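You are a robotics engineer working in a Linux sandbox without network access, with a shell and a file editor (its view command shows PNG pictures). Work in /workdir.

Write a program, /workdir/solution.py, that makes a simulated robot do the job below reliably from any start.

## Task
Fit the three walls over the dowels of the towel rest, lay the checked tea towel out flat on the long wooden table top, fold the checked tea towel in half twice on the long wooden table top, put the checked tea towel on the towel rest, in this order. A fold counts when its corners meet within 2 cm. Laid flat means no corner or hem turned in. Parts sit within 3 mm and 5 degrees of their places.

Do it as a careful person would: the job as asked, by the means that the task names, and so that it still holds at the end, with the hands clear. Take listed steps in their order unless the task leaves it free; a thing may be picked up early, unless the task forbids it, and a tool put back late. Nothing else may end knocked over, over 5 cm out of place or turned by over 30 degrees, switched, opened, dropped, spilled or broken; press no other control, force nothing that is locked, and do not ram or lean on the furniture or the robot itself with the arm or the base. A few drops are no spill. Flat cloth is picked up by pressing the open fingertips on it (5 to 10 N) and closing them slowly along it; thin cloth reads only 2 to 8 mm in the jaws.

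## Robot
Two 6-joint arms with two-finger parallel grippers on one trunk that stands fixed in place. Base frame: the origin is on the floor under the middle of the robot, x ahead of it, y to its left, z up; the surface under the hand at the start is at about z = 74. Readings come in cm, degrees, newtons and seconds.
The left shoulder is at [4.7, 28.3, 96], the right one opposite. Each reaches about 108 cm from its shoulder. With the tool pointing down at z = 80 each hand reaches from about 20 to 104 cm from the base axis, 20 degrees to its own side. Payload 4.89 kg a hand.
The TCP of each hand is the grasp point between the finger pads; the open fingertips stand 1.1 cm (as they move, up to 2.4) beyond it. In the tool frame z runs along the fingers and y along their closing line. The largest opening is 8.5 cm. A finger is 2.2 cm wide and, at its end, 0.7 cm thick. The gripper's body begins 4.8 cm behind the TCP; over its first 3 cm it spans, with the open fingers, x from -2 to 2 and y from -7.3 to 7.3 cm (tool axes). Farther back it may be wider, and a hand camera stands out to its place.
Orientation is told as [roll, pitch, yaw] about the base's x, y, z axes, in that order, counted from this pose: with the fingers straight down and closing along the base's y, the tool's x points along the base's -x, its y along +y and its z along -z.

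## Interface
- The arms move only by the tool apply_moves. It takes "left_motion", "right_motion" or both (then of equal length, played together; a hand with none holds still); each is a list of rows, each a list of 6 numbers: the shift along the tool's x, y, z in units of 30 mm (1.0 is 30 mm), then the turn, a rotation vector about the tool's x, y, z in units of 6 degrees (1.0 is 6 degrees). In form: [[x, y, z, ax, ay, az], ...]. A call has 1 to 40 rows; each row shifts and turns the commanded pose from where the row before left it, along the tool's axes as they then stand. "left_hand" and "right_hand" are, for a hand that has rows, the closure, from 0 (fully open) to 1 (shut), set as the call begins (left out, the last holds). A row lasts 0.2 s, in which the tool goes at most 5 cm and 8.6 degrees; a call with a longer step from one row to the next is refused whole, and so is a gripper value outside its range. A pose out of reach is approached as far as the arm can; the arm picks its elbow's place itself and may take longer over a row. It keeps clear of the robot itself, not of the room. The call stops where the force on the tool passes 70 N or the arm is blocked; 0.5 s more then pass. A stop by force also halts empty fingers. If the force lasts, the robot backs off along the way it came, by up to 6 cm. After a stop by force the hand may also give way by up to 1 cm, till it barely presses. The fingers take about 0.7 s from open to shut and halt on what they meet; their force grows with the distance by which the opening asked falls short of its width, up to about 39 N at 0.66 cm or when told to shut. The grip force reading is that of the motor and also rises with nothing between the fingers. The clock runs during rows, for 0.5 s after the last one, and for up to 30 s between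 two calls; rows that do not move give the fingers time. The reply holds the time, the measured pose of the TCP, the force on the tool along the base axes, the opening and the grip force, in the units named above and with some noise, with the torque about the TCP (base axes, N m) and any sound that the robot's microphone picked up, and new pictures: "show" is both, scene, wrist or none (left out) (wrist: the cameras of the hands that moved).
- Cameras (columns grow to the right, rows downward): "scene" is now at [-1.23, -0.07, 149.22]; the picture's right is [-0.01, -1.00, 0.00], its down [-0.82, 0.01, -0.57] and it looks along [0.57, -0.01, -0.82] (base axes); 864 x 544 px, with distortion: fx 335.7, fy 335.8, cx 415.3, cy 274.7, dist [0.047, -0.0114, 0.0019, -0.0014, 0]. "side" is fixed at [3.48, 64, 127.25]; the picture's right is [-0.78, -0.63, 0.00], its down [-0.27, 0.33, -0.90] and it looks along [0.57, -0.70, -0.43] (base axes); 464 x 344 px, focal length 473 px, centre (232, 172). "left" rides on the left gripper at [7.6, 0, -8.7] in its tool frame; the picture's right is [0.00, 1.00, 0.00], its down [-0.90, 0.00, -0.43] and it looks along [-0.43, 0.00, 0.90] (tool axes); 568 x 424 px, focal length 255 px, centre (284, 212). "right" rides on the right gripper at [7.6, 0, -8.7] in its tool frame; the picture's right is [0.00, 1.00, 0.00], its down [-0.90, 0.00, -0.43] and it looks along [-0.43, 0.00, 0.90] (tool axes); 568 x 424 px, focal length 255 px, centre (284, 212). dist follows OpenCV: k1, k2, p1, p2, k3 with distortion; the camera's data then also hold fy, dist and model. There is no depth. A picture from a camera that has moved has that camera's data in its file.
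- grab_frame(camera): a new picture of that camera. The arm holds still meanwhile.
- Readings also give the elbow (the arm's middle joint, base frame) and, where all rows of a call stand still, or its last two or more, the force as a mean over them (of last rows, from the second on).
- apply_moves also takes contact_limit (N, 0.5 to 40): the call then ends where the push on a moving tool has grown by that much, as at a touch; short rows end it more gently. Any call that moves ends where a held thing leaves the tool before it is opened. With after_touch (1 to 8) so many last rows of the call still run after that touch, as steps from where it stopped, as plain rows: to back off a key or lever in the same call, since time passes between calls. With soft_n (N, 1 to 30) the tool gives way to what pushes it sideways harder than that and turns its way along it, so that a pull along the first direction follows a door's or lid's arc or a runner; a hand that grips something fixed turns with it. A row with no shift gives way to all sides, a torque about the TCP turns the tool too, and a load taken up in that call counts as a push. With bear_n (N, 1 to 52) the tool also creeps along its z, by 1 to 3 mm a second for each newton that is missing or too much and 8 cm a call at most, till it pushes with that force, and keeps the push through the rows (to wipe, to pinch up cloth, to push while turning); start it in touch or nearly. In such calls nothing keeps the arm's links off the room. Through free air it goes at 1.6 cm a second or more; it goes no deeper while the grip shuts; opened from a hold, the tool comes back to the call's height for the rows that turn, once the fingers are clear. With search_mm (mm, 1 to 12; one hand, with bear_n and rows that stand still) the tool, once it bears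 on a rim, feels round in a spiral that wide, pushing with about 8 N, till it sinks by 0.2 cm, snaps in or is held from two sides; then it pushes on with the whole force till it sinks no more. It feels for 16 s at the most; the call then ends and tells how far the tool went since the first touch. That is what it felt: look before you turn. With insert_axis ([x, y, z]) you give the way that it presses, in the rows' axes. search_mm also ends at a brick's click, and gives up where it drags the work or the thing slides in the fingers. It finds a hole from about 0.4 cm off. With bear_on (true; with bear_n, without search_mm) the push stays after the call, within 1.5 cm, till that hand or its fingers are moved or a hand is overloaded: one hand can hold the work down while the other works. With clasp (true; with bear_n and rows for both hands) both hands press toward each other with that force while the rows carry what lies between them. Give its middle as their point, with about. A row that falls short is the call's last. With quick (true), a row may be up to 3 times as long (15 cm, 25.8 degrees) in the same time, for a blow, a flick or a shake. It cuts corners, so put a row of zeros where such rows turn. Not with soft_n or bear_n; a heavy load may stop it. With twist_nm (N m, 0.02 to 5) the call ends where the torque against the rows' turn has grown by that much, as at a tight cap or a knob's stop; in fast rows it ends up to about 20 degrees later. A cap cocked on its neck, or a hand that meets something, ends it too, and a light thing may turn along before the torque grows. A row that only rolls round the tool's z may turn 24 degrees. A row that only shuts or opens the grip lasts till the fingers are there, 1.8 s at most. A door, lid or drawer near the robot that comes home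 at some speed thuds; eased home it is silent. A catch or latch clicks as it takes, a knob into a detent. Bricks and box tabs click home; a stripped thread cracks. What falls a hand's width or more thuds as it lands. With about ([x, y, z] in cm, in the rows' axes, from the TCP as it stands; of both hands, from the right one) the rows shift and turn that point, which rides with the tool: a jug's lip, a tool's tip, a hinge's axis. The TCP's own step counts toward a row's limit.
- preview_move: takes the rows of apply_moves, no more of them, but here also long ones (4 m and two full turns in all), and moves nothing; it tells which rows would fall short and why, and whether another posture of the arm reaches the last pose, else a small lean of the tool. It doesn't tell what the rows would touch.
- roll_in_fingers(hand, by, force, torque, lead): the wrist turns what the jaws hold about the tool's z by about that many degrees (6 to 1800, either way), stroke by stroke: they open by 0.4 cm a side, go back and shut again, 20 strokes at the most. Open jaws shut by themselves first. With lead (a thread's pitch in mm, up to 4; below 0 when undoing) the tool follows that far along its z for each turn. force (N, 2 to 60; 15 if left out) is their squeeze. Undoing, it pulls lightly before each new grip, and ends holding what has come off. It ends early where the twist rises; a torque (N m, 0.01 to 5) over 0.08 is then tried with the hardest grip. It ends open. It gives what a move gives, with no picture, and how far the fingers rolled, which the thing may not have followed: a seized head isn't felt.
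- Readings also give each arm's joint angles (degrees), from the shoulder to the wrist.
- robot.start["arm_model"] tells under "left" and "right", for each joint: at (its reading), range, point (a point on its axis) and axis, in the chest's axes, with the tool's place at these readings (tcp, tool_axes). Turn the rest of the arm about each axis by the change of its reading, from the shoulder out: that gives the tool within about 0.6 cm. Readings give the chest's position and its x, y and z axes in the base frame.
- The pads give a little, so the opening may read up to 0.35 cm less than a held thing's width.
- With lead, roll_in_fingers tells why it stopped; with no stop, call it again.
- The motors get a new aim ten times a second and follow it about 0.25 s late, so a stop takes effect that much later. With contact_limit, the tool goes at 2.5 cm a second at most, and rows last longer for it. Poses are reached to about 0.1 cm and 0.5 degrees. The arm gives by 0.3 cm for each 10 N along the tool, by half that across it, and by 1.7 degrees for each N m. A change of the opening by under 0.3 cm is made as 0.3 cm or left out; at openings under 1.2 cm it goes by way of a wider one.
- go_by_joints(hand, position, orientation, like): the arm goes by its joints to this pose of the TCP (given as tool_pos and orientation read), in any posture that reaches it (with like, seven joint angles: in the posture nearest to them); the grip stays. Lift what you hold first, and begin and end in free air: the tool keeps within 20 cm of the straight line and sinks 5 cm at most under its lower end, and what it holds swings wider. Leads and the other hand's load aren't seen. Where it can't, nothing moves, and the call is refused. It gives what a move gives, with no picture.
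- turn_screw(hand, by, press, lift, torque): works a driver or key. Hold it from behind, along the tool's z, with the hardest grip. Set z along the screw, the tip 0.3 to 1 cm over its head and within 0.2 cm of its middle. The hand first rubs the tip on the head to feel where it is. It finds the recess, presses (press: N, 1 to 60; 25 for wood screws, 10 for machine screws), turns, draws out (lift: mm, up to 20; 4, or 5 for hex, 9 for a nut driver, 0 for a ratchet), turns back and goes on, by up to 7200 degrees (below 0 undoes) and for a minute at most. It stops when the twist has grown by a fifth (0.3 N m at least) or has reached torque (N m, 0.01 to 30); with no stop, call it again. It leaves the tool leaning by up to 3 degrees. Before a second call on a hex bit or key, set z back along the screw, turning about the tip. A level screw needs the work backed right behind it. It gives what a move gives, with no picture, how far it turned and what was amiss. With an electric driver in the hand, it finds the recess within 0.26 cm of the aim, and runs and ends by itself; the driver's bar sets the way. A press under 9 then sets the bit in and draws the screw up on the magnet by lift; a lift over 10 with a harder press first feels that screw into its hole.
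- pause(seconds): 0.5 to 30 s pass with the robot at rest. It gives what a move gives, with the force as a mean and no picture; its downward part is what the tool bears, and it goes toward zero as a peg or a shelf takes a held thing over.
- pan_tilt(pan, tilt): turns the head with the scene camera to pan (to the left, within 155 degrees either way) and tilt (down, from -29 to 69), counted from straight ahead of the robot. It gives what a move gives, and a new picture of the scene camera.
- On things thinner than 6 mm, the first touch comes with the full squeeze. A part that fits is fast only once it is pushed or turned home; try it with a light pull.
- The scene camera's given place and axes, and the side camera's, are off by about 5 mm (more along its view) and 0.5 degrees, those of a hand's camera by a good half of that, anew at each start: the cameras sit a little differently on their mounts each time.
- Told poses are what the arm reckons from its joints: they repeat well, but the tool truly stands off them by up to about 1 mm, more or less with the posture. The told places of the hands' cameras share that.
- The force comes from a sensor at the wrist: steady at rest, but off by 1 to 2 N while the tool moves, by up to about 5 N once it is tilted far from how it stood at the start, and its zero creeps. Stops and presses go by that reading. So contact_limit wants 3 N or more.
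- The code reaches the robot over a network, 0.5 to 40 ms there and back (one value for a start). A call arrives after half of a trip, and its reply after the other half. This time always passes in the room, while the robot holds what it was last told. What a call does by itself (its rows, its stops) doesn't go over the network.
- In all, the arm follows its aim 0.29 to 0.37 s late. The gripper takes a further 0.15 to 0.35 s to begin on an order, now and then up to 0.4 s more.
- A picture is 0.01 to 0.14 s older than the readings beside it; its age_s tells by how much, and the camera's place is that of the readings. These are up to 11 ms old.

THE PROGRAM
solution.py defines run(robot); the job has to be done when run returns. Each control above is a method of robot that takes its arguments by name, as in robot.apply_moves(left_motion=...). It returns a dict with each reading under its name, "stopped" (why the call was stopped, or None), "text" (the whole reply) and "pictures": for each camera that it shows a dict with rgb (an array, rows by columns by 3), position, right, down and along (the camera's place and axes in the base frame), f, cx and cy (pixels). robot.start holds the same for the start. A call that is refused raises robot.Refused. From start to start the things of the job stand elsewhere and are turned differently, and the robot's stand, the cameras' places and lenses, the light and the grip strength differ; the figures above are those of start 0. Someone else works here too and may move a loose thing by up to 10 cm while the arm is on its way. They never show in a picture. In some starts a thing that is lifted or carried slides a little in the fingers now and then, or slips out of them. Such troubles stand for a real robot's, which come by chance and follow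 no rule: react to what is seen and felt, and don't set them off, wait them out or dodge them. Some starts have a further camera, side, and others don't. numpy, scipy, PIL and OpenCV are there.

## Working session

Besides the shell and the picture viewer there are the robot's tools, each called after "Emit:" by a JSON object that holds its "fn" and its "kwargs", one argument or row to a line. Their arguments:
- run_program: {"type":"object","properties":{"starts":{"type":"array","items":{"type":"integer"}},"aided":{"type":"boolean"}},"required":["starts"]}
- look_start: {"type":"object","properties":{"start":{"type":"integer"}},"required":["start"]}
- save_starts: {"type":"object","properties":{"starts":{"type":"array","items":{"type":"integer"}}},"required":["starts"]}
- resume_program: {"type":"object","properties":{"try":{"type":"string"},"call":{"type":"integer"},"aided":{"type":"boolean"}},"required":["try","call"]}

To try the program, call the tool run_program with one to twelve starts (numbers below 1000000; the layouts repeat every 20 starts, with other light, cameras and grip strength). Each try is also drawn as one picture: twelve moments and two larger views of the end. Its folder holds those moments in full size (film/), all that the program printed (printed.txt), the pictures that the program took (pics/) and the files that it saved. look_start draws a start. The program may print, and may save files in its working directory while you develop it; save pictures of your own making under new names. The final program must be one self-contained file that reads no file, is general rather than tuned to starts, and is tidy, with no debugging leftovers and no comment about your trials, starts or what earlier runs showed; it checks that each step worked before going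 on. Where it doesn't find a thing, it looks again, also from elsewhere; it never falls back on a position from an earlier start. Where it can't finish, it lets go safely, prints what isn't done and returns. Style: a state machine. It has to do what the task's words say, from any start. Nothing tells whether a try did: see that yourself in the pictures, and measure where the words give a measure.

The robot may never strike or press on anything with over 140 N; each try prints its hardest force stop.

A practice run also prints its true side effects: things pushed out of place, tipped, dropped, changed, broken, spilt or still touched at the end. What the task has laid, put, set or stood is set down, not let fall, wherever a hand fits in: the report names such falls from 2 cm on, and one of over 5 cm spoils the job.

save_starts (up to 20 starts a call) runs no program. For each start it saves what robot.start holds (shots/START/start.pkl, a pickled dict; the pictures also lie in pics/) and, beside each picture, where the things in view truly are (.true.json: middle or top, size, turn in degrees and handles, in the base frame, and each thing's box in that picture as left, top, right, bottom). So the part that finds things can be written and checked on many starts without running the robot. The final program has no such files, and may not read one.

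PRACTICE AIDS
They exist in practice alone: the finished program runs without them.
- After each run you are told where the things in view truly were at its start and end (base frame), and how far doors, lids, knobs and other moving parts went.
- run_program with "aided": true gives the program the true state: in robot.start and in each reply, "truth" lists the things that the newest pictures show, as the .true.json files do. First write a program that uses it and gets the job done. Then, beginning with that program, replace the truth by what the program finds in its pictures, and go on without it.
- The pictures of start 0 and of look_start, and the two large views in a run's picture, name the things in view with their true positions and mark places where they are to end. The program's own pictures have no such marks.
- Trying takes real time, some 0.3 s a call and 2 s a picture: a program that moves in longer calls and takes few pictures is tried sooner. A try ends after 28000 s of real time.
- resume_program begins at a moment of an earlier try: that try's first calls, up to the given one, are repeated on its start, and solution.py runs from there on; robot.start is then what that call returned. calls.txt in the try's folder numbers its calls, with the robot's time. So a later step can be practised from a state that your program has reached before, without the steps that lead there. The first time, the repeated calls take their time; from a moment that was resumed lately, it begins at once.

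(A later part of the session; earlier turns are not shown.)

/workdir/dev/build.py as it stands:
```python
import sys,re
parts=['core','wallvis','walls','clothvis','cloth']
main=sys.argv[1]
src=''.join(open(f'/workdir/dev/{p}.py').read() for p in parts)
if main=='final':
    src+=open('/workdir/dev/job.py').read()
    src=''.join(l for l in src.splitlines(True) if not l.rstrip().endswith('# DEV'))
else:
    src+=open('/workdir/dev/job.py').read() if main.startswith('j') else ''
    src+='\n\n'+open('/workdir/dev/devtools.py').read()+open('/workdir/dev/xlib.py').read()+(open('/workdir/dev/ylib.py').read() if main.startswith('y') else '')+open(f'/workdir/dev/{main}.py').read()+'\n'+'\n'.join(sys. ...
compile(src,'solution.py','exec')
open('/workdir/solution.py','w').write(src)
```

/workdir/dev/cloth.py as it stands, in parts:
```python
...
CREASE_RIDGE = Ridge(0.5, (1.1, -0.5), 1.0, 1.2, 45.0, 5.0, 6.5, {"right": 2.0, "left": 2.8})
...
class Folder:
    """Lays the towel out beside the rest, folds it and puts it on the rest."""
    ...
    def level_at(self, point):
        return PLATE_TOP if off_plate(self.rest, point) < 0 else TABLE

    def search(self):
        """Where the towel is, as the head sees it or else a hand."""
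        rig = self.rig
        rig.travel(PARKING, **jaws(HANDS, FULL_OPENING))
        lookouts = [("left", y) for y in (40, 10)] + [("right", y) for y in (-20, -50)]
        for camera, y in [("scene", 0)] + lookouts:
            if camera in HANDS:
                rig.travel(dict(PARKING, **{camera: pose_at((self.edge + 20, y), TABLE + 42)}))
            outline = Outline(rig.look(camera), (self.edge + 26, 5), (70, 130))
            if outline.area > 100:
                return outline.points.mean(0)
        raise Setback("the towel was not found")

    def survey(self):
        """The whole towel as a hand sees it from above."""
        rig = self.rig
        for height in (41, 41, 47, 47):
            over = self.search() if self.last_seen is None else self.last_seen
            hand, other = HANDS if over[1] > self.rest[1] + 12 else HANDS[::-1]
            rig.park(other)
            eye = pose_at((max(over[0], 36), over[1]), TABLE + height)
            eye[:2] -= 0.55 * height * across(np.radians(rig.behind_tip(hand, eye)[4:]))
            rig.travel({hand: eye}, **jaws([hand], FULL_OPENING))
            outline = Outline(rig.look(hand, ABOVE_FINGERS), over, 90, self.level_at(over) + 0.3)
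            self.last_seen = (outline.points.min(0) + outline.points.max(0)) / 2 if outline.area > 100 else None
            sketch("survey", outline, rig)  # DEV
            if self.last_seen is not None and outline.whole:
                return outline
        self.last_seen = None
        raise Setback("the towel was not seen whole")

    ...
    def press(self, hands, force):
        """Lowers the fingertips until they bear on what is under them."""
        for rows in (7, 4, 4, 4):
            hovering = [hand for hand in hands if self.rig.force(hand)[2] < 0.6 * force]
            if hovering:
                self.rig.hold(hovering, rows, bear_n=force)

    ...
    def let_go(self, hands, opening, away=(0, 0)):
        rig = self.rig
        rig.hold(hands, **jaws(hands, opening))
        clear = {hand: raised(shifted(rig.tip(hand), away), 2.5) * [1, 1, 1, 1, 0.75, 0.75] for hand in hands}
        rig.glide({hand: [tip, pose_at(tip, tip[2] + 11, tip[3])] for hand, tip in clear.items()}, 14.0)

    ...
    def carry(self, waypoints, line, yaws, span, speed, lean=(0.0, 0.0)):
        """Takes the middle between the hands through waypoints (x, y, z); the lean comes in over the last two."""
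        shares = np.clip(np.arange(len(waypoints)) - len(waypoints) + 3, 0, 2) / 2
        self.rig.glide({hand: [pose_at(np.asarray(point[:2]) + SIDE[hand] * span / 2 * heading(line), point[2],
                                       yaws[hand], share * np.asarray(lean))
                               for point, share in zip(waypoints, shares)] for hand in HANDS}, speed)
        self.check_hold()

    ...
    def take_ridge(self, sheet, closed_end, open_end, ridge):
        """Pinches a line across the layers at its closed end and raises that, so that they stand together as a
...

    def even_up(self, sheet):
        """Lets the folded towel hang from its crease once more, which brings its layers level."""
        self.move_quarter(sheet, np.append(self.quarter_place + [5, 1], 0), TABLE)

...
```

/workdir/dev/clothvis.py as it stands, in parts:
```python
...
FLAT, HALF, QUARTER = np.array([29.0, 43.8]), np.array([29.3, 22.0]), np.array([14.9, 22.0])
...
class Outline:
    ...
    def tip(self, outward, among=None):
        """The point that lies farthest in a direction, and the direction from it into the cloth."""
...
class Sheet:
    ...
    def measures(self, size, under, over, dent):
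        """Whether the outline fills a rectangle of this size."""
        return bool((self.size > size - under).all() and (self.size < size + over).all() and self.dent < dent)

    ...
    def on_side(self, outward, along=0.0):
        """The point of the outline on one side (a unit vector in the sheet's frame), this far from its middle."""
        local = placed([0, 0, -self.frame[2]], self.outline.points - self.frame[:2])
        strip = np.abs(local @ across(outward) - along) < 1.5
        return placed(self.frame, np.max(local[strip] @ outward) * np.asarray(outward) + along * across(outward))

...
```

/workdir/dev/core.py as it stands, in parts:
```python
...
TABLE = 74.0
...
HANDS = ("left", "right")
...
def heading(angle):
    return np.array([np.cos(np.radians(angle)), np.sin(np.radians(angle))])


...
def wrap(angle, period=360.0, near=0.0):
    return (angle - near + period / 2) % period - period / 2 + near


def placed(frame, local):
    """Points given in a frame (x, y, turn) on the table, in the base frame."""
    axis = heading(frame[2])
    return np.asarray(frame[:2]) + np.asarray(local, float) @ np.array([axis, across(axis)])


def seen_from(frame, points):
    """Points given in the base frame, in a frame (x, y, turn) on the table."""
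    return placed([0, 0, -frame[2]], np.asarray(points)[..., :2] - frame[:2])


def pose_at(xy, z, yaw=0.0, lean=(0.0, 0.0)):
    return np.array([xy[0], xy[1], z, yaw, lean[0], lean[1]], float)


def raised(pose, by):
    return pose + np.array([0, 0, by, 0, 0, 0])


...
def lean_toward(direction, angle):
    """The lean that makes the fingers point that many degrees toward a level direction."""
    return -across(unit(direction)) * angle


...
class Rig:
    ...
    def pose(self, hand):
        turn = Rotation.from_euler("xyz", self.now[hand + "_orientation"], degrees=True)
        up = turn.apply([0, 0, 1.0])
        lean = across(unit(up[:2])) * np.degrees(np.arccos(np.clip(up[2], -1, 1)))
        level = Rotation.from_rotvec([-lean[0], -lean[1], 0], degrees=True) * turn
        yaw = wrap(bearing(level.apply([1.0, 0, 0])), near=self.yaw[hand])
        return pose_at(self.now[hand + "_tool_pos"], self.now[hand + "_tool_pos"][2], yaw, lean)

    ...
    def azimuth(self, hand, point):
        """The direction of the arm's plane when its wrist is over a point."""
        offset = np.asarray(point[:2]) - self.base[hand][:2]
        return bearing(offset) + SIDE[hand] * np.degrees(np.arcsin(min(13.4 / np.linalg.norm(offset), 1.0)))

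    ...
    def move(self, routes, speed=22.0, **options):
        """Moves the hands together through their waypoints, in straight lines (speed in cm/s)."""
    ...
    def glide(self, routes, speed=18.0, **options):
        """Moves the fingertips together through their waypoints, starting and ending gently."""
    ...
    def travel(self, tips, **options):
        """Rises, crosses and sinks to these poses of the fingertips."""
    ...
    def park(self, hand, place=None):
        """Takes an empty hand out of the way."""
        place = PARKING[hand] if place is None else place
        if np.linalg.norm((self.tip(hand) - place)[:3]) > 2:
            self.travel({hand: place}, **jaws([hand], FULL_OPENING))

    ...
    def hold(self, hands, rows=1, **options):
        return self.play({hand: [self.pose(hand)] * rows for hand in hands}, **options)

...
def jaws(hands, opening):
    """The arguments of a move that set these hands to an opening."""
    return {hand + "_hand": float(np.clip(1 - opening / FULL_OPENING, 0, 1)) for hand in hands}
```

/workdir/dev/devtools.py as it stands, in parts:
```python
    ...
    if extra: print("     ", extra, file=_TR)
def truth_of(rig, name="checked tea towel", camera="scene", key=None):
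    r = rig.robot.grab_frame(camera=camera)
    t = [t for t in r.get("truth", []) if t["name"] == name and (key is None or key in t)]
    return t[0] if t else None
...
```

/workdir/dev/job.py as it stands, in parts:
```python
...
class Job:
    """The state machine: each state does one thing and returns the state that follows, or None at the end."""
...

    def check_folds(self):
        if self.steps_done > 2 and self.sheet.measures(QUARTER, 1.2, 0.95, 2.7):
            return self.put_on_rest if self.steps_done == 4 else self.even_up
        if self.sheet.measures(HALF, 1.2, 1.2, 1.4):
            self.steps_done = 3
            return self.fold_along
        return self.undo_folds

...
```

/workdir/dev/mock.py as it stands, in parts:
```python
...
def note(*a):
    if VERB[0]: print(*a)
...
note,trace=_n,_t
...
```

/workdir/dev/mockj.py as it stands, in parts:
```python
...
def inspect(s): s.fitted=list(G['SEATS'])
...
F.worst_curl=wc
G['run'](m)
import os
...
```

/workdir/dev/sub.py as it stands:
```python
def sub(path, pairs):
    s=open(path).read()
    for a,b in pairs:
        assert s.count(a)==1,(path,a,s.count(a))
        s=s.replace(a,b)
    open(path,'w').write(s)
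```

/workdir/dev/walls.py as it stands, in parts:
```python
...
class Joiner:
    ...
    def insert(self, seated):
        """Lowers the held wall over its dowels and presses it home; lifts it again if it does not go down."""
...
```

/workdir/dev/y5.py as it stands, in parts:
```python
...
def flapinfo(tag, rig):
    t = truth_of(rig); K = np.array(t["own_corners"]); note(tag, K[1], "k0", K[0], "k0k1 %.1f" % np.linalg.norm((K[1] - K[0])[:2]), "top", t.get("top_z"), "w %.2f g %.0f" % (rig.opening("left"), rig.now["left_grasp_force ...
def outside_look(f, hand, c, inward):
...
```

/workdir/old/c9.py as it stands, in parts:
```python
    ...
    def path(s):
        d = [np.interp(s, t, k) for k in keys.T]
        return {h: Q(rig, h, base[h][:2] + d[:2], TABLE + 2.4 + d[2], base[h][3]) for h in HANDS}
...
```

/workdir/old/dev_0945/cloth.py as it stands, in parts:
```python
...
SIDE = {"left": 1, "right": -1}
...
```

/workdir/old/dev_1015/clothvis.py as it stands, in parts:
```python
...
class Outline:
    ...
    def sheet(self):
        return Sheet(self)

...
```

```bash
cd /workdir; python3 - <<'E'
import sys; sys.path.insert(0,'dev')
from sub import sub
sub('dev/cloth.py',[("""    def even_up(self, sheet):
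""","""    def press_tips(self, sheet):
        \"\"\"Presses the four corners down on each other; coming in aslant, the fingertips lay a raised one outward.\"\"\"
        rig, corner, inward = self.rig, sheet.corners[2], sheet.frame[2] - 135
        hand, level = self.hand_for(sheet.frame), self.level_at(sheet.frame[:2])
        yaw = wrap(inward, 180, rig.azimuth(hand, corner))
        way = [pose_at(corner + inside * heading(inward), level + height, yaw)
               for inside, height in ((4.2, 8.0), (4.2, 2.2), (2.6, 1.5), (1.5, 0.8))]
        rig.travel({hand: way[0]}, **jaws([hand], 0.5))
        rig.glide({hand: way[1:]}, 6.0)
        self.press([hand], 4.0)
        rig.move({hand: [raised(rig.pose(hand), by) for by in (1, 9)]}, (5.0, 12.0))

    def even_up(self, sheet):
"""),
("""            hand, other = HANDS if over[1] > self.rest[1] + 12 else HANDS[::-1]
            rig.park(other)
""","""            hand = self.hand_for(over)
            rig.park(HANDS[hand == "left"])
"""),
("""    def search(self):
""","""    def hand_for(self, point):
        return "left" if point[1] > self.rest[1] + 12 else "right"

    def search(self):
""")])
E
cat > dev/j4.py <<'E'
TIME_LIMIT = 730
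SNAP = False
def report(*a, **k): pass
STYLES = dict(A=(22, 22, 1.3, 3.5, 1.5), B=(45, 45, 1.3, 1.8, 2.5), D=(45, 45, 3.8, 2.5, 3.0), C=(45, 22, 1.3, 3.5, 1.5))
ORDERS = {(59.5,-20.5): "BDDCABD", (60.5,-26.0): "DDBCDAB", (64.4,-20.6): "BBDDCCD", (60.7,-20.4): "DDCBBDA", (61.4,-23.0): "BCDADBD", (59.2,-17.7): "DBCDADB"}
def _move_quarter(self, sheet, goal, level, style):
    lean0, lean1, h, opening, back_off = STYLES[style]
    turn, reach = sheet.frame[2], sheet.size[1] / 2 - 2
    closed_end, open_end = (sheet.on_side([-1, 0], side * reach) + placed([0, 0, turn], [0.5, -2 * side]) for side in (1, -1))
    self.take_ridge(sheet, closed_end, open_end, CREASE_RIDGE)
    span, start = self.span(), (self.rig.tip("left") + self.rig.tip("right"))[:2] / 2
    self.carry([np.append(start + 12 * heading(turn), TABLE + 20)], turn + 90, {hand: turn - 90 * SIDE[hand] for hand in HANDS}, span, 9.0)
    turn = goal[2]
    yaws, away = {hand: turn - 90 * SIDE[hand] for hand in HANDS}, heading(turn)
    end = placed(goal, [-5.0, (CREASE_RIDGE.pinch_at[0] - CREASE_RIDGE.along - 0.5) / 2])
    back, low, e = 19.3, 12.8, 0.5 * (h - 1.3)
    if style == "C":
        pts = ((back + 4.3, 18.8), (back + 4, low), (back - 3.5, low - 2.9), (10, 2.8), (8, 1.3), (4.5, 1.3))
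    else:
        pts = ((back + 0.3, 18.8), (back, low), (back - 7.5, low - 2.9), (6 + e, h + 1.5), (4 + e, h), (e, h))
    way = [np.append(end + b * away, level + height) for b, height in pts]
    self.carry(way[:1], turn + 90, yaws, span, 12.0)
    self.rig.hold(HANDS, 3)
    self.carry(way[1:-1], turn + 90, yaws, span, 9.0, lean_toward(away, lean0))
    self.carry(way[-1:], turn + 90, yaws, span, 5.0, lean_toward(away, lean0))
    if style == "C":
        self.carry([np.append(end, level + h)], turn + 90, yaws, span, 5.0, lean_toward(away, lean1))
    self.let_go(HANDS, opening, -back_off * away)
    self.last_seen = goal[:2]
def _check_walls(self):
    self.joiner.inspect()
    self.folder = self.folder or Folder(self.rig, self.joiner.frame, self.joiner.edge)
    self.steps_done = 1
    self.order = list(min(ORDERS.items(), key=lambda kv: np.linalg.norm(self.joiner.frame[:2] - kv[0]))[1])
    self.pressed, self.last = False, "fold"
    return self.survey
Job.check_walls = _check_walls
def _stack(job):
    t = [t for t in getattr(job.rig, "truth", []) if t["name"] == "checked tea towel"]
    if not t: return 0
    K = np.array(t[0]["own_corners"]); L = seen_from(job.sheet.frame, K); L -= L.mean(0)
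    note("STACK", job.last, "dx", L[:, 0].round(1), "dy", L[:, 1].round(1), "z", (K[:, 2] - 74).round(1), "max3 %.2f" % max(np.linalg.norm(a - b) for a in K for b in K), "top", t[0].get("top_z"), "size", job.sheet.size.round(1), "frame", job.sheet.frame.round(1))
    return K[:, 2].max() - 74
def _even_up(self):
    high = _stack(self)
    if self.last != "press" and (high > 1.15 or (len(self.order) == 4 and not self.pressed)):
        self.pressed, self.last = True, "press"
        self.folder.press_tips(self.sheet)
        return self.survey
    if not self.order: return self.clear_hands
    self.last = self.order.pop(0)
    _move_quarter(self.folder, self.sheet, np.append(self.folder.quarter_place + [5, 1], 0), TABLE, self.last)
    return self.survey
_even_up.__name__ = "even_up"
Job.even_up = _even_up
_cf = Job.check_folds
def _check_folds(self):
    if self.steps_done > 2 and self.sheet.measures(QUARTER, 2.0, 2.0, 3.5): return self.even_up
    return _cf(self)
_check_folds.__name__ = "check_folds"
Job.check_folds = _check_folds
_run = run
def run(robot):
    _run(robot)
    if "truth" in robot.start: raise RuntimeError("end of a practice build, not to be kept as the program")
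E
python3 dev/build.py j4; cat > /tmp/m4.py <<'E'
src=open('/workdir/dev/mockj.py').read().replace("G['run'](m)","G['TIME_LIMIT']=2000\nG['run'](m)")
exec(src)
E
python3 /tmp/m4.py 2>&1 | tail -5; grep -c . /tmp/mock/log.txt
```

```text
Not done: the second fold, putting the towel on the rest
locate_rest calibrate locate_rest calibrate locate_rest _check_walls survey check_laid corners [3, 3, 0, 3] narrow 21.4 skew -0.00 lay_again survey check_laid corners [3, 3, 3, 2] narrow 23.5 skew -0.13 pull_diagonals survey check_laid corners [3, 3, 3, 2] narrow 28.6 skew 0.20 pull_hems survey check_laid corners [3, 3, 2, 3] narrow 28.8 skew 2.07 check_corners unbend survey check_laid corners [3, 3, 2, 3] narrow 28.8 skew 2.07 check_corners turn_over survey lay_back survey check_laid corners [3, 3, 3, 2] narrow 23.7 skew -0.23 pull_diagonals survey check_laid corners [3, 3, 3, 2] narrow 28.6 skew 0.20 pull_hems survey check_laid corners [3, 3, 2, 3] narrow 28.8 skew 2.07 check_corners unbend survey check_laid corners [3, 3, 2, 3] narrow 28.8 skew 2.07 check_corners check_laid corners [3, 3, 2, 3] narrow 28.8 skew 2.07 square_up survey check_laid corners [3, 3, 3, 2] narrow 28.7 skew 0.24 fold_across survey check_folds fold_along survey check_folds even_up survey check_folds even_up survey check_folds even_up survey check_folds even_up survey check_folds even_up survey check_folds even_up survey check_folds even_up survey check_folds even_up survey check_folds even_up clear_hands
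143
```

Emit:
{"fn": "run_program", "kwargs": {
  "starts": [1000,1003,1007,1011,1014,1019],
  "aided": true
}}

```text
start 1000: the program crashed; ended at 769 s after 340 calls; force stops 0; side effects: none; picture: runs/065_start1000/film.png
truly, at the start (base frame, cm): towel rest middle [59.5, -20.5, 75.5], turned -85.0 degrees; long wall middle [42.9, -20.7, 75.8], turned -92.0 degrees; short wall middle [38.6, -25.6, 75.8], turned -88.0 degrees; short wall middle [32.8, -13.7, 75.8], turned -99.0 degrees; checked tea towel middle [58.2, 27.0, 76.5], its own corners [[62.2, 36.5, 76.3], [50.5, 26.9, 75.8], [50.6, 21.5, 77.7], [67.2, 25.4, 74.1]], 21% lying open; long wooden table top top [64.0, 10.0, 74.0], turned 90.0 degrees; towel rest top [58.6, -20.6, 75.2], turned -85.0 degrees; descaler box middle [54.5, -48.0, 75.4], turned 0.0 degrees; glove box middle [41.0, -48.0, 75.3], turned 0.0 degrees; towel rest leaflet middle [86.9, -10.6, 87.3], turned -89.0 degrees; scourer box middle [51.5, -56.5, 75.9], turned 0.0 degrees
truly, at the end (base frame, cm): towel rest middle [59.5, -20.5, 75.5], turned -85.0 degrees; long wall middle [42.9, -20.7, 75.8], turned -92.0 degrees; short wall middle [38.6, -25.6, 75.8], turned -88.0 degrees; short wall middle [32.8, -13.7, 75.8], turned -99.0 degrees; checked tea towel middle [58.4, 19.0, 74.2], its own corners [[72.3, 40.7, 74.1], [70.3, 2.2, 74.1], [45.2, -3.9, 74.8], [44.2, 40.8, 74.1]], 93% lying open; long wooden table top top [64.0, 10.0, 74.0], turned 90.0 degrees; towel rest top [58.6, -20.6, 75.2], turned -85.0 degrees; glove box middle [41.0, -48.0, 75.3], turned 0.0 degrees; descaler box middle [54.5, -48.0, 75.4], turned 0.0 degrees; dish soap box middle [39.0, -56.5, 75.5], turned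 0.0 degrees; cutlery cup middle [63.5, 67.5, 78.3], turned -90.0 degrees; scourer box middle [51.5, -56.5, 75.9], turned 0.0 degrees; glass tier middle [49.0, 74.8, 76.1], turned -90.0 degrees
truly, parts that move: brown carton left wall turns from 90 (shut) to 0 (open) degrees: 2 at the start, 2 to 2 on the way, 2 at the end; brown carton left bottom flap turns from 90 (shut) to 0 (open) degrees: 0 at the start, 0 to 0 on the way, 0 at the end; brown carton left top flap turns from 90 (shut) to 0 (open) degrees: 0 at the start, 0 to 0 on the way, 0 at the end; brown carton front bottom flap turns from 90 (shut) to 0 (open) degrees: 0 at the start, 0 to 0 on the way, 0 at the end; brown carton front top flap turns from 90 (shut) to 0 (open) degrees: 0 at the start, 0 to 0 on the way, 0 at the end
Not done: laying the towel flat, the first fold, the second fold, putting the towel on the rest
Traceback (most recent call last):
  File "solution.py", line 2152, in run
    if "truth" in robot.start: raise RuntimeError("end of a practice build, not to be kept as the program")
                               ^^^^^^^^^^^^^^^^^^^^^^^^^^^^^^^^^^^^^^^^^^^^^^^^^^^^^^^^^^^^^^^^^^^^^^^^^^^^
RuntimeError: end of a practice build, not to be kept as the program

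start 1003: the program crashed; ended at 763 s after 371 calls; force stops 0; side effects: none; picture: runs/065_start1003/film.png
truly, at the start (base frame, cm): towel rest middle [60.5, -26.0, 75.5], turned -96.0 degrees; long wall middle [43.3, -20.0, 75.8], turned -86.0 degrees; short wall middle [38.8, -23.5, 75.8], turned -90.0 degrees; short wall middle [35.3, -10.6, 75.8], turned -90.0 degrees; checked tea towel middle [56.3, 18.1, 76.2], its own corners [[55.3, 29.5, 75.6], [46.8, 13.2, 74.3], [51.5, 11.2, 78.1], [66.6, 22.8, 74.1]], 26% lying open; long wooden table top top [64.0, 5.0, 74.0], turned 90.0 degrees; towel rest top [59.6, -26.0, 75.2], turned -96.0 degrees; towel rest leaflet middle [86.4, -16.7, 87.3], turned -93.0 degrees; descaler box middle [54.5, -53.0, 75.4], turned 0.0 degrees; sponge box middle [64.0, -60.5, 75.8], turned -90.0 degrees; scourer box middle [51.5, -61.5, 75.9], turned 0.0 degrees; glove box middle [41.0, -53.0, 75.3], turned 0.0 degrees
truly, at the end (base frame, cm): towel rest middle [60.5, -26.0, 75.5], turned -96.0 degrees; long wall middle [42.2, -20.5, 75.8], turned -95.0 degrees; short wall middle [38.8, -23.5, 75.8], turned -90.0 degrees; short wall middle [32.6, -10.7, 75.8], turned -75.0 degrees; checked tea towel middle [50.4, 8.5, 74.4], its own corners [[56.5, 19.5, 74.3], [55.8, 19.8, 74.9], [54.7, 20.1, 74.1], [56.5, 19.4, 74.2]], 27% lying open; long wooden table top top [64.0, 5.0, 74.0], turned 90.0 degrees; towel rest top [59.6, -26.0, 75.2], turned -96.0 degrees; glove box middle [41.0, -53.0, 75.3], turned 0.0 degrees; glass tier middle [49.0, 69.8, 76.1], turned -90.0 degrees; cutlery cup middle [63.5, 62.5, 78.3], turned -90.0 degrees; descaler box middle [54.5, -53.0, 75.4], turned 0.0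 degrees; drying peg middle [63.5, 69.4, 77.4], turned -90.0 degrees; dish soap box middle [39.0, -61.5, 75.5], turned 0.0 degrees; scourer box middle [51.5, -61.5, 75.9], turned 0.0 degrees
truly, parts that move: brown carton left wall turns from 90 (shut) to 0 (open) degrees: 2 at the start, 2 to 2 on the way, 2 at the end; brown carton left bottom flap turns from 90 (shut) to 0 (open) degrees: 0 at the start, 0 to 0 on the way, 0 at the end; brown carton left top flap turns from 90 (shut) to 0 (open) degrees: 0 at the start, 0 to 0 on the way, 0 at the end
Setback in lay_again: the right hand's move ended early: out of reach
Not done: the second fold, putting the towel on the rest
Traceback (most recent call last):
  File "solution.py", line 2152, in run
    if "truth" in robot.start: raise RuntimeError("end of a practice build, not to be kept as the program")
                               ^^^^^^^^^^^^^^^^^^^^^^^^^^^^^^^^^^^^^^^^^^^^^^^^^^^^^^^^^^^^^^^^^^^^^^^^^^^^
RuntimeError: end of a practice build, not to be kept as the program

start 1007: the program crashed; ended at 774 s after 350 calls; force stops 0; side effects: none; picture: runs/065_start1007/film.png
truly, at the start (base frame, cm): towel rest middle [64.4, -20.6, 75.5], turned -94.0 degrees; long wall middle [48.1, -22.0, 75.8], turned -91.0 degrees; short wall middle [42.4, -23.1, 75.8], turned -91.0 degrees; short wall middle [37.8, -23.1, 75.8], turned -89.0 degrees; checked tea towel middle [67.9, 22.3, 76.0], its own corners [[64.0, 32.1, 76.2], [64.6, 15.9, 74.1], [65.5, 11.7, 76.1], [74.7, 29.6, 74.1]], 25% lying open; long wooden table top top [69.0, 5.0, 74.0], turned 90.0 degrees; towel rest top [63.5, -20.5, 75.2], turned -94.0 degrees; towel rest leaflet middle [91.1, -15.2, 87.3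], turned -91.0 degrees; descaler box middle [59.5, -53.0, 75.4], turned 0.0 degrees; glove box middle [46.0, -53.0, 75.3], turned 0.0 degrees; sponge box middle [69.0, -60.5, 75.8], turned -90.0 degrees; scourer box middle [56.5, -61.5, 75.9], turned 0.0 degrees
truly, at the end (base frame, cm): towel rest middle [64.4, -20.6, 75.5], turned -94.0 degrees; long wall middle [48.1, -22.0, 75.8], turned -91.0 degrees; short wall middle [42.4, -23.1, 75.8], turned -91.0 degrees; short wall middle [37.8, -23.1, 75.8], turned -89.0 degrees; checked tea towel middle [53.8, 18.8, 75.1], its own corners [[61.3, 34.6, 74.3], [46.0, 0.9, 75.4], [46.1, 4.4, 74.2], [62.9, 38.2, 74.9]], 38% lying open; long wooden table top top [69.0, 5.0, 74.0], turned 90.0 degrees; towel rest top [63.5, -20.5, 75.2], turned -94.0 degrees; glove box middle [46.0, -53.0, 75.3], turned 0.0 degrees; glass tier middle [54.0, 69.8, 76.1], turned -90.0 degrees; cutlery cup middle [68.5, 62.5, 78.3], turned -90.0 degrees; descaler box middle [59.5, -53.0, 75.4], turned 0.0 degrees; dish soap box middle [44.0, -61.5, 75.5], turned 0.0 degrees
truly, parts that move: brown carton left bottom flap turns from 90 (shut) to 0 (open) degrees: 0 at the start, 0 to 0 on the way, 0 at the end; brown carton left wall turns from 90 (shut) to 0 (open) degrees: 2 at the start, 2 to 2 on the way, 2 at the end; brown carton front bottom flap turns from 90 (shut) to 0 (open) degrees: 0 at the start, 0 to 0 on the way, 0 at the end; brown carton left top flap turns from 90 (shut) to 0 (open) degrees: 0 at the start, 0 to 0 on the way, 0 at the end
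Not done: laying the towel flat, the first fold, the second fold, putting the towel on the rest
Traceback (most recent call last):
  File "solution.py", line 2152, in run
    if "truth" in robot.start: raise RuntimeError("end of a practice build, not to be kept as the program")
                               ^^^^^^^^^^^^^^^^^^^^^^^^^^^^^^^^^^^^^^^^^^^^^^^^^^^^^^^^^^^^^^^^^^^^^^^^^^^^
RuntimeError: end of a practice build, not to be kept as the program

start 1011: the program crashed; ended at 762 s after 357 calls; force stops 0; side effects: none; picture: runs/065_start1011/film.png
truly, at the start (base frame, cm): towel rest middle [60.7, -20.4, 75.5], turned -84.0 degrees; long wall middle [44.2, -25.7, 75.8], turned -90.0 degrees; short wall middle [38.4, -22.4, 75.8], turned -91.0 degrees; short wall middle [34.1, -27.8, 75.8], turned -86.0 degrees; checked tea towel middle [59.7, 24.8, 76.1], its own corners [[57.8, 35.4, 76.0], [51.6, 19.5, 74.2], [56.4, 17.5, 77.8], [67.0, 31.1, 74.1]], 25% lying open; long wooden table top top [64.0, 5.0, 74.0], turned 90.0 degrees; towel rest top [59.8, -20.5, 75.2], turned -84.0 degrees; descaler box middle [54.5, -53.0, 75.4], turned 0.0 degrees; glove box middle [41.0, -53.0, 75.3], turned 0.0 degrees; scourer box middle [51.5, -61.5, 75.9], turned 0.0 degrees; towel rest leaflet middle [86.1, -22.9, 87.3], turned -89.0 degrees; sponge box middle [64.0, -60.5, 75.8], turned -90.0 degrees; dish soap box middle [39.0, -61.5, 75.5], turned 0.0 degrees
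truly, at the end (base frame, cm): towel rest middle [60.7, -20.4, 75.5], turned -84.0 degrees; long wall middle [44.2, -25.7, 75.8], turned -90.0 degrees; short wall middle [38.4, -22.4, 75.8], turned -91.0 degrees; short wall middle [34.1, -27.8, 75.8], turned -86.0 degrees; checked tea towel middle [51.2, 13.8, 74.4], its own corners [[57.7, 25.0, 74.3], [56.9, 25.0, 74.1], [56.7, 24.6, 75.7], [57.7, 24.5, 74.9]], 27% lying open; long wooden table top top [64.0, 5.0, 74.0], turned 90.0 degrees; towel rest top [59.8, -20.5, 75.2], turned -84.0 degrees; glass tier middle [49.0, 69.8, 76.1], turned -90.0 degrees; cutlery cup middle [63.5, 62.5, 78.3], turned -90.0 degrees; glove box middle [41.0, -53.0, 75.3], turned 0.0 degrees; descaler box middle [54.5, -53.0, 75.4], turned 0.0 degrees; drying peg middle [63.5, 69.4, 77.4], turned -90.0 degrees; dish soap box middle [39.0, -61.5, 75.5], turned 0.0 degrees
truly, parts that move: brown carton left wall turns from 90 (shut) to 0 (open) degrees: 2 at the start, 2 to 2 on the way, 2 at the end; brown carton left bottom flap turns from 90 (shut) to 0 (open) degrees: 0 at the start, 0 to 0 on the way, 0 at the end; brown carton left top flap turns from 90 (shut) to 0 (open) degrees: 0 at the start, 0 to 0 on the way, 0 at the end
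Not done: the second fold, putting the towel on the rest
Traceback (most recent call last):
  File "solution.py", line 2152, in run
    if "truth" in robot.start: raise RuntimeError("end of a practice build, not to be kept as the program")
                               ^^^^^^^^^^^^^^^^^^^^^^^^^^^^^^^^^^^^^^^^^^^^^^^^^^^^^^^^^^^^^^^^^^^^^^^^^^^^
RuntimeError: end of a practice build, not to be kept as the program

start 1014: the program crashed; ended at 764 s after 363 calls; force stops 0; side effects: none; picture: runs/065_start1014/film.png
truly, at the start (base frame, cm): towel rest middle [61.4, -23.0, 75.5], turned 99.0 degrees; long wall middle [44.0, -18.5, 75.8], turned -92.0 degrees; short wall middle [39.2, -17.8, 75.8], turned -87.0 degrees; short wall middle [34.5, -30.1, 75.8], turned 90.0 degrees; checked tea towel middle [59.6, 14.5, 76.3], its own corners [[62.6, 23.9, 76.1], [51.2, 12.2, 74.3], [53.7, 8.8, 77.6], [70.7, 13.2, 74.1]], 22% lying open; long wooden table top top [64.0, 5.0, 74.0], turned 90.0 degrees; towel rest top [62.3, -22.8, 75.2], turned 99.0 degrees; towel rest leaflet middle [86.9, -15.0, 87.3], turned -90.0 degrees; descaler box middle [54.5, -53.0, 75.4], turned 0.0 degrees; sponge box middle [64.0, -60.5, 75.8], turned -90.0 degrees; scourer box middle [51.5, -61.5, 75.9], turned 0.0 degrees; glove box middle [41.0, -53.0, 75.3], turned 0.0 degrees
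truly, at the end (base frame, cm): towel rest middle [61.4, -23.0, 75.5], turned 99.0 degrees; long wall middle [44.0, -18.5, 75.8], turned -92.0 degrees; short wall middle [39.2, -17.8, 75.8], turned -87.0 degrees; short wall middle [34.5, -30.1, 75.8], turned 90.0 degrees; checked tea towel middle [50.4, 11.1, 74.4], its own corners [[56.8, 22.2, 74.4], [56.4, 22.0, 74.7], [54.4, 23.1, 74.1], [56.5, 22.4, 74.3]], 27% lying open; long wooden table top top [64.0, 5.0, 74.0], turned 90.0 degrees; towel rest top [62.3, -22.8, 75.2], turned 99.0 degrees; glove box middle [41.0, -53.0, 75.3], turned 0.0 degrees; glass tier middle [49.0, 69.8, 76.1], turned -90.0 degrees; cutlery cup middle [63.5, 62.5, 78.3], turned -90.0 degrees; descaler box middle [54.5, -53.0, 75.4], turned 0.0 degrees; drying peg middle [63.5, 69.4, 77.4], turned -90.0 degrees; dish soap box middle [39.0, -61.5, 75.5], turned 0.0 degrees; scourer box middle [51.5, -61.5, 75.9], turned 0.0 degrees
truly, parts that move: brown carton left wall turns from 90 (shut) to 0 (open) degrees: 2 at the start, 2 to 2 on the way, 2 at the end; brown carton left bottom flap turns from 90 (shut) to 0 (open) degrees: 0 at the start, 0 to 0 on the way, 0 at the end; brown carton left top flap turns from 90 (shut) to 0 (open) degrees: 0 at the start, 0 to 0 on the way, 0 at the end
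Not done: the second fold, putting the towel on the rest
Traceback (most recent call last):
  File "solution.py", line 2152, in run
    if "truth" in robot.start: raise RuntimeError("end of a practice build, not to be kept as the program")
                               ^^^^^^^^^^^^^^^^^^^^^^^^^^^^^^^^^^^^^^^^^^^^^^^^^^^^^^^^^^^^^^^^^^^^^^^^^^^^
RuntimeError: end of a practice build, not to be kept as the program

start 1019: the program crashed; ended at 740 s after 354 calls; force stops 0; side effects: none; picture: runs/065_start1019/film.png
truly, at the start (base frame, cm): towel rest middle [59.2, -17.7, 75.5], turned 91.0 degrees; long wall middle [42.9, -21.3, 75.8], turned -93.0 degrees; short wall middle [38.8, -23.5, 75.8], turned -90.0 degrees; short wall middle [35.4, -23.5, 75.8], turned 90.0 degrees; checked tea towel middle [53.3, 22.9, 76.3], its own corners [[52.3, 33.4, 74.1], [47.5, 18.3, 74.1], [47.9, 16.4, 76.5], [63.2, 26.9, 74.1]], 27% lying open; long wooden table top top [64.0, 5.0, 74.0], turned 90.0 degrees; towel rest top [60.1, -17.7, 75.2], turned 91.0 degrees; towel rest leaflet middle [85.5, -20.7, 87.3], turned -93.0 degrees; descaler box middle [54.5, -53.0, 75.4], turned 0.0 degrees; sponge box middle [64.0, -60.5, 75.8], turned -90.0 degrees; scourer box middle [51.5, -61.5, 75.9], turned 0.0 degrees; glove box middle [41.0, -53.0, 75.3], turned 0.0 degrees
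truly, at the end (base frame, cm): towel rest middle [59.2, -17.7, 75.5], turned 91.0 degrees; long wall middle [42.9, -21.3, 75.8], turned -93.0 degrees; short wall middle [38.8, -23.5, 75.8], turned -90.0 degrees; short wall middle [35.4, -23.5, 75.8], turned 90.0 degrees; checked tea towel middle [51.1, 16.5, 74.4], its own corners [[57.4, 27.5, 74.7], [56.9, 26.8, 76.1], [55.6, 28.5, 74.2], [57.1, 27.3, 74.5]], 27% lying open; long wooden table top top [64.0, 5.0, 74.0], turned 90.0 degrees; towel rest top [60.1, -17.7, 75.2], turned 91.0 degrees; glove box middle [41.0, -53.0, 75.3], turned 0.0 degrees; glass tier middle [49.0, 69.8, 76.1], turned -90.0 degrees; cutlery cup middle [63.5, 62.5, 78.3], turned -90.0 degrees; descaler box middle [54.5, -53.0, 75.4], turned 0.0 degrees; drying peg middle [63.5, 69.4, 77.4], turned -90.0 degrees; dish soap box middle [39.0, -61.5, 75.5], turned 0.0 degrees; scourer box middle [51.5, -61.5, 75.9], turned 0.0 degrees
truly, parts that move: brown carton left wall turns from 90 (shut) to 0 (open) degrees: 2 at the start, 2 to 2 on the way, 2 at the end; brown carton left top flap turns from 90 (shut) to 0 (open) degrees: 0 at the start, 0 to 0 on the way, 0 at the end; brown carton left bottom flap turns from 90 (shut) to 0 (open) degrees: 0 at the start, 0 to 0 on the way, 0 at the end
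Not done: the second fold, putting the towel on the rest
Traceback (most recent call last):
  File "solution.py", line 2152, in run
    if "truth" in robot.start: raise RuntimeError("end of a practice build, not to be kept as the program")
                               ^^^^^^^^^^^^^^^^^^^^^^^^^^^^^^^^^^^^^^^^^^^^^^^^^^^^^^^^^^^^^^^^^^^^^^^^^^^^
RuntimeError: end of a practice build, not to be kept as the program
```

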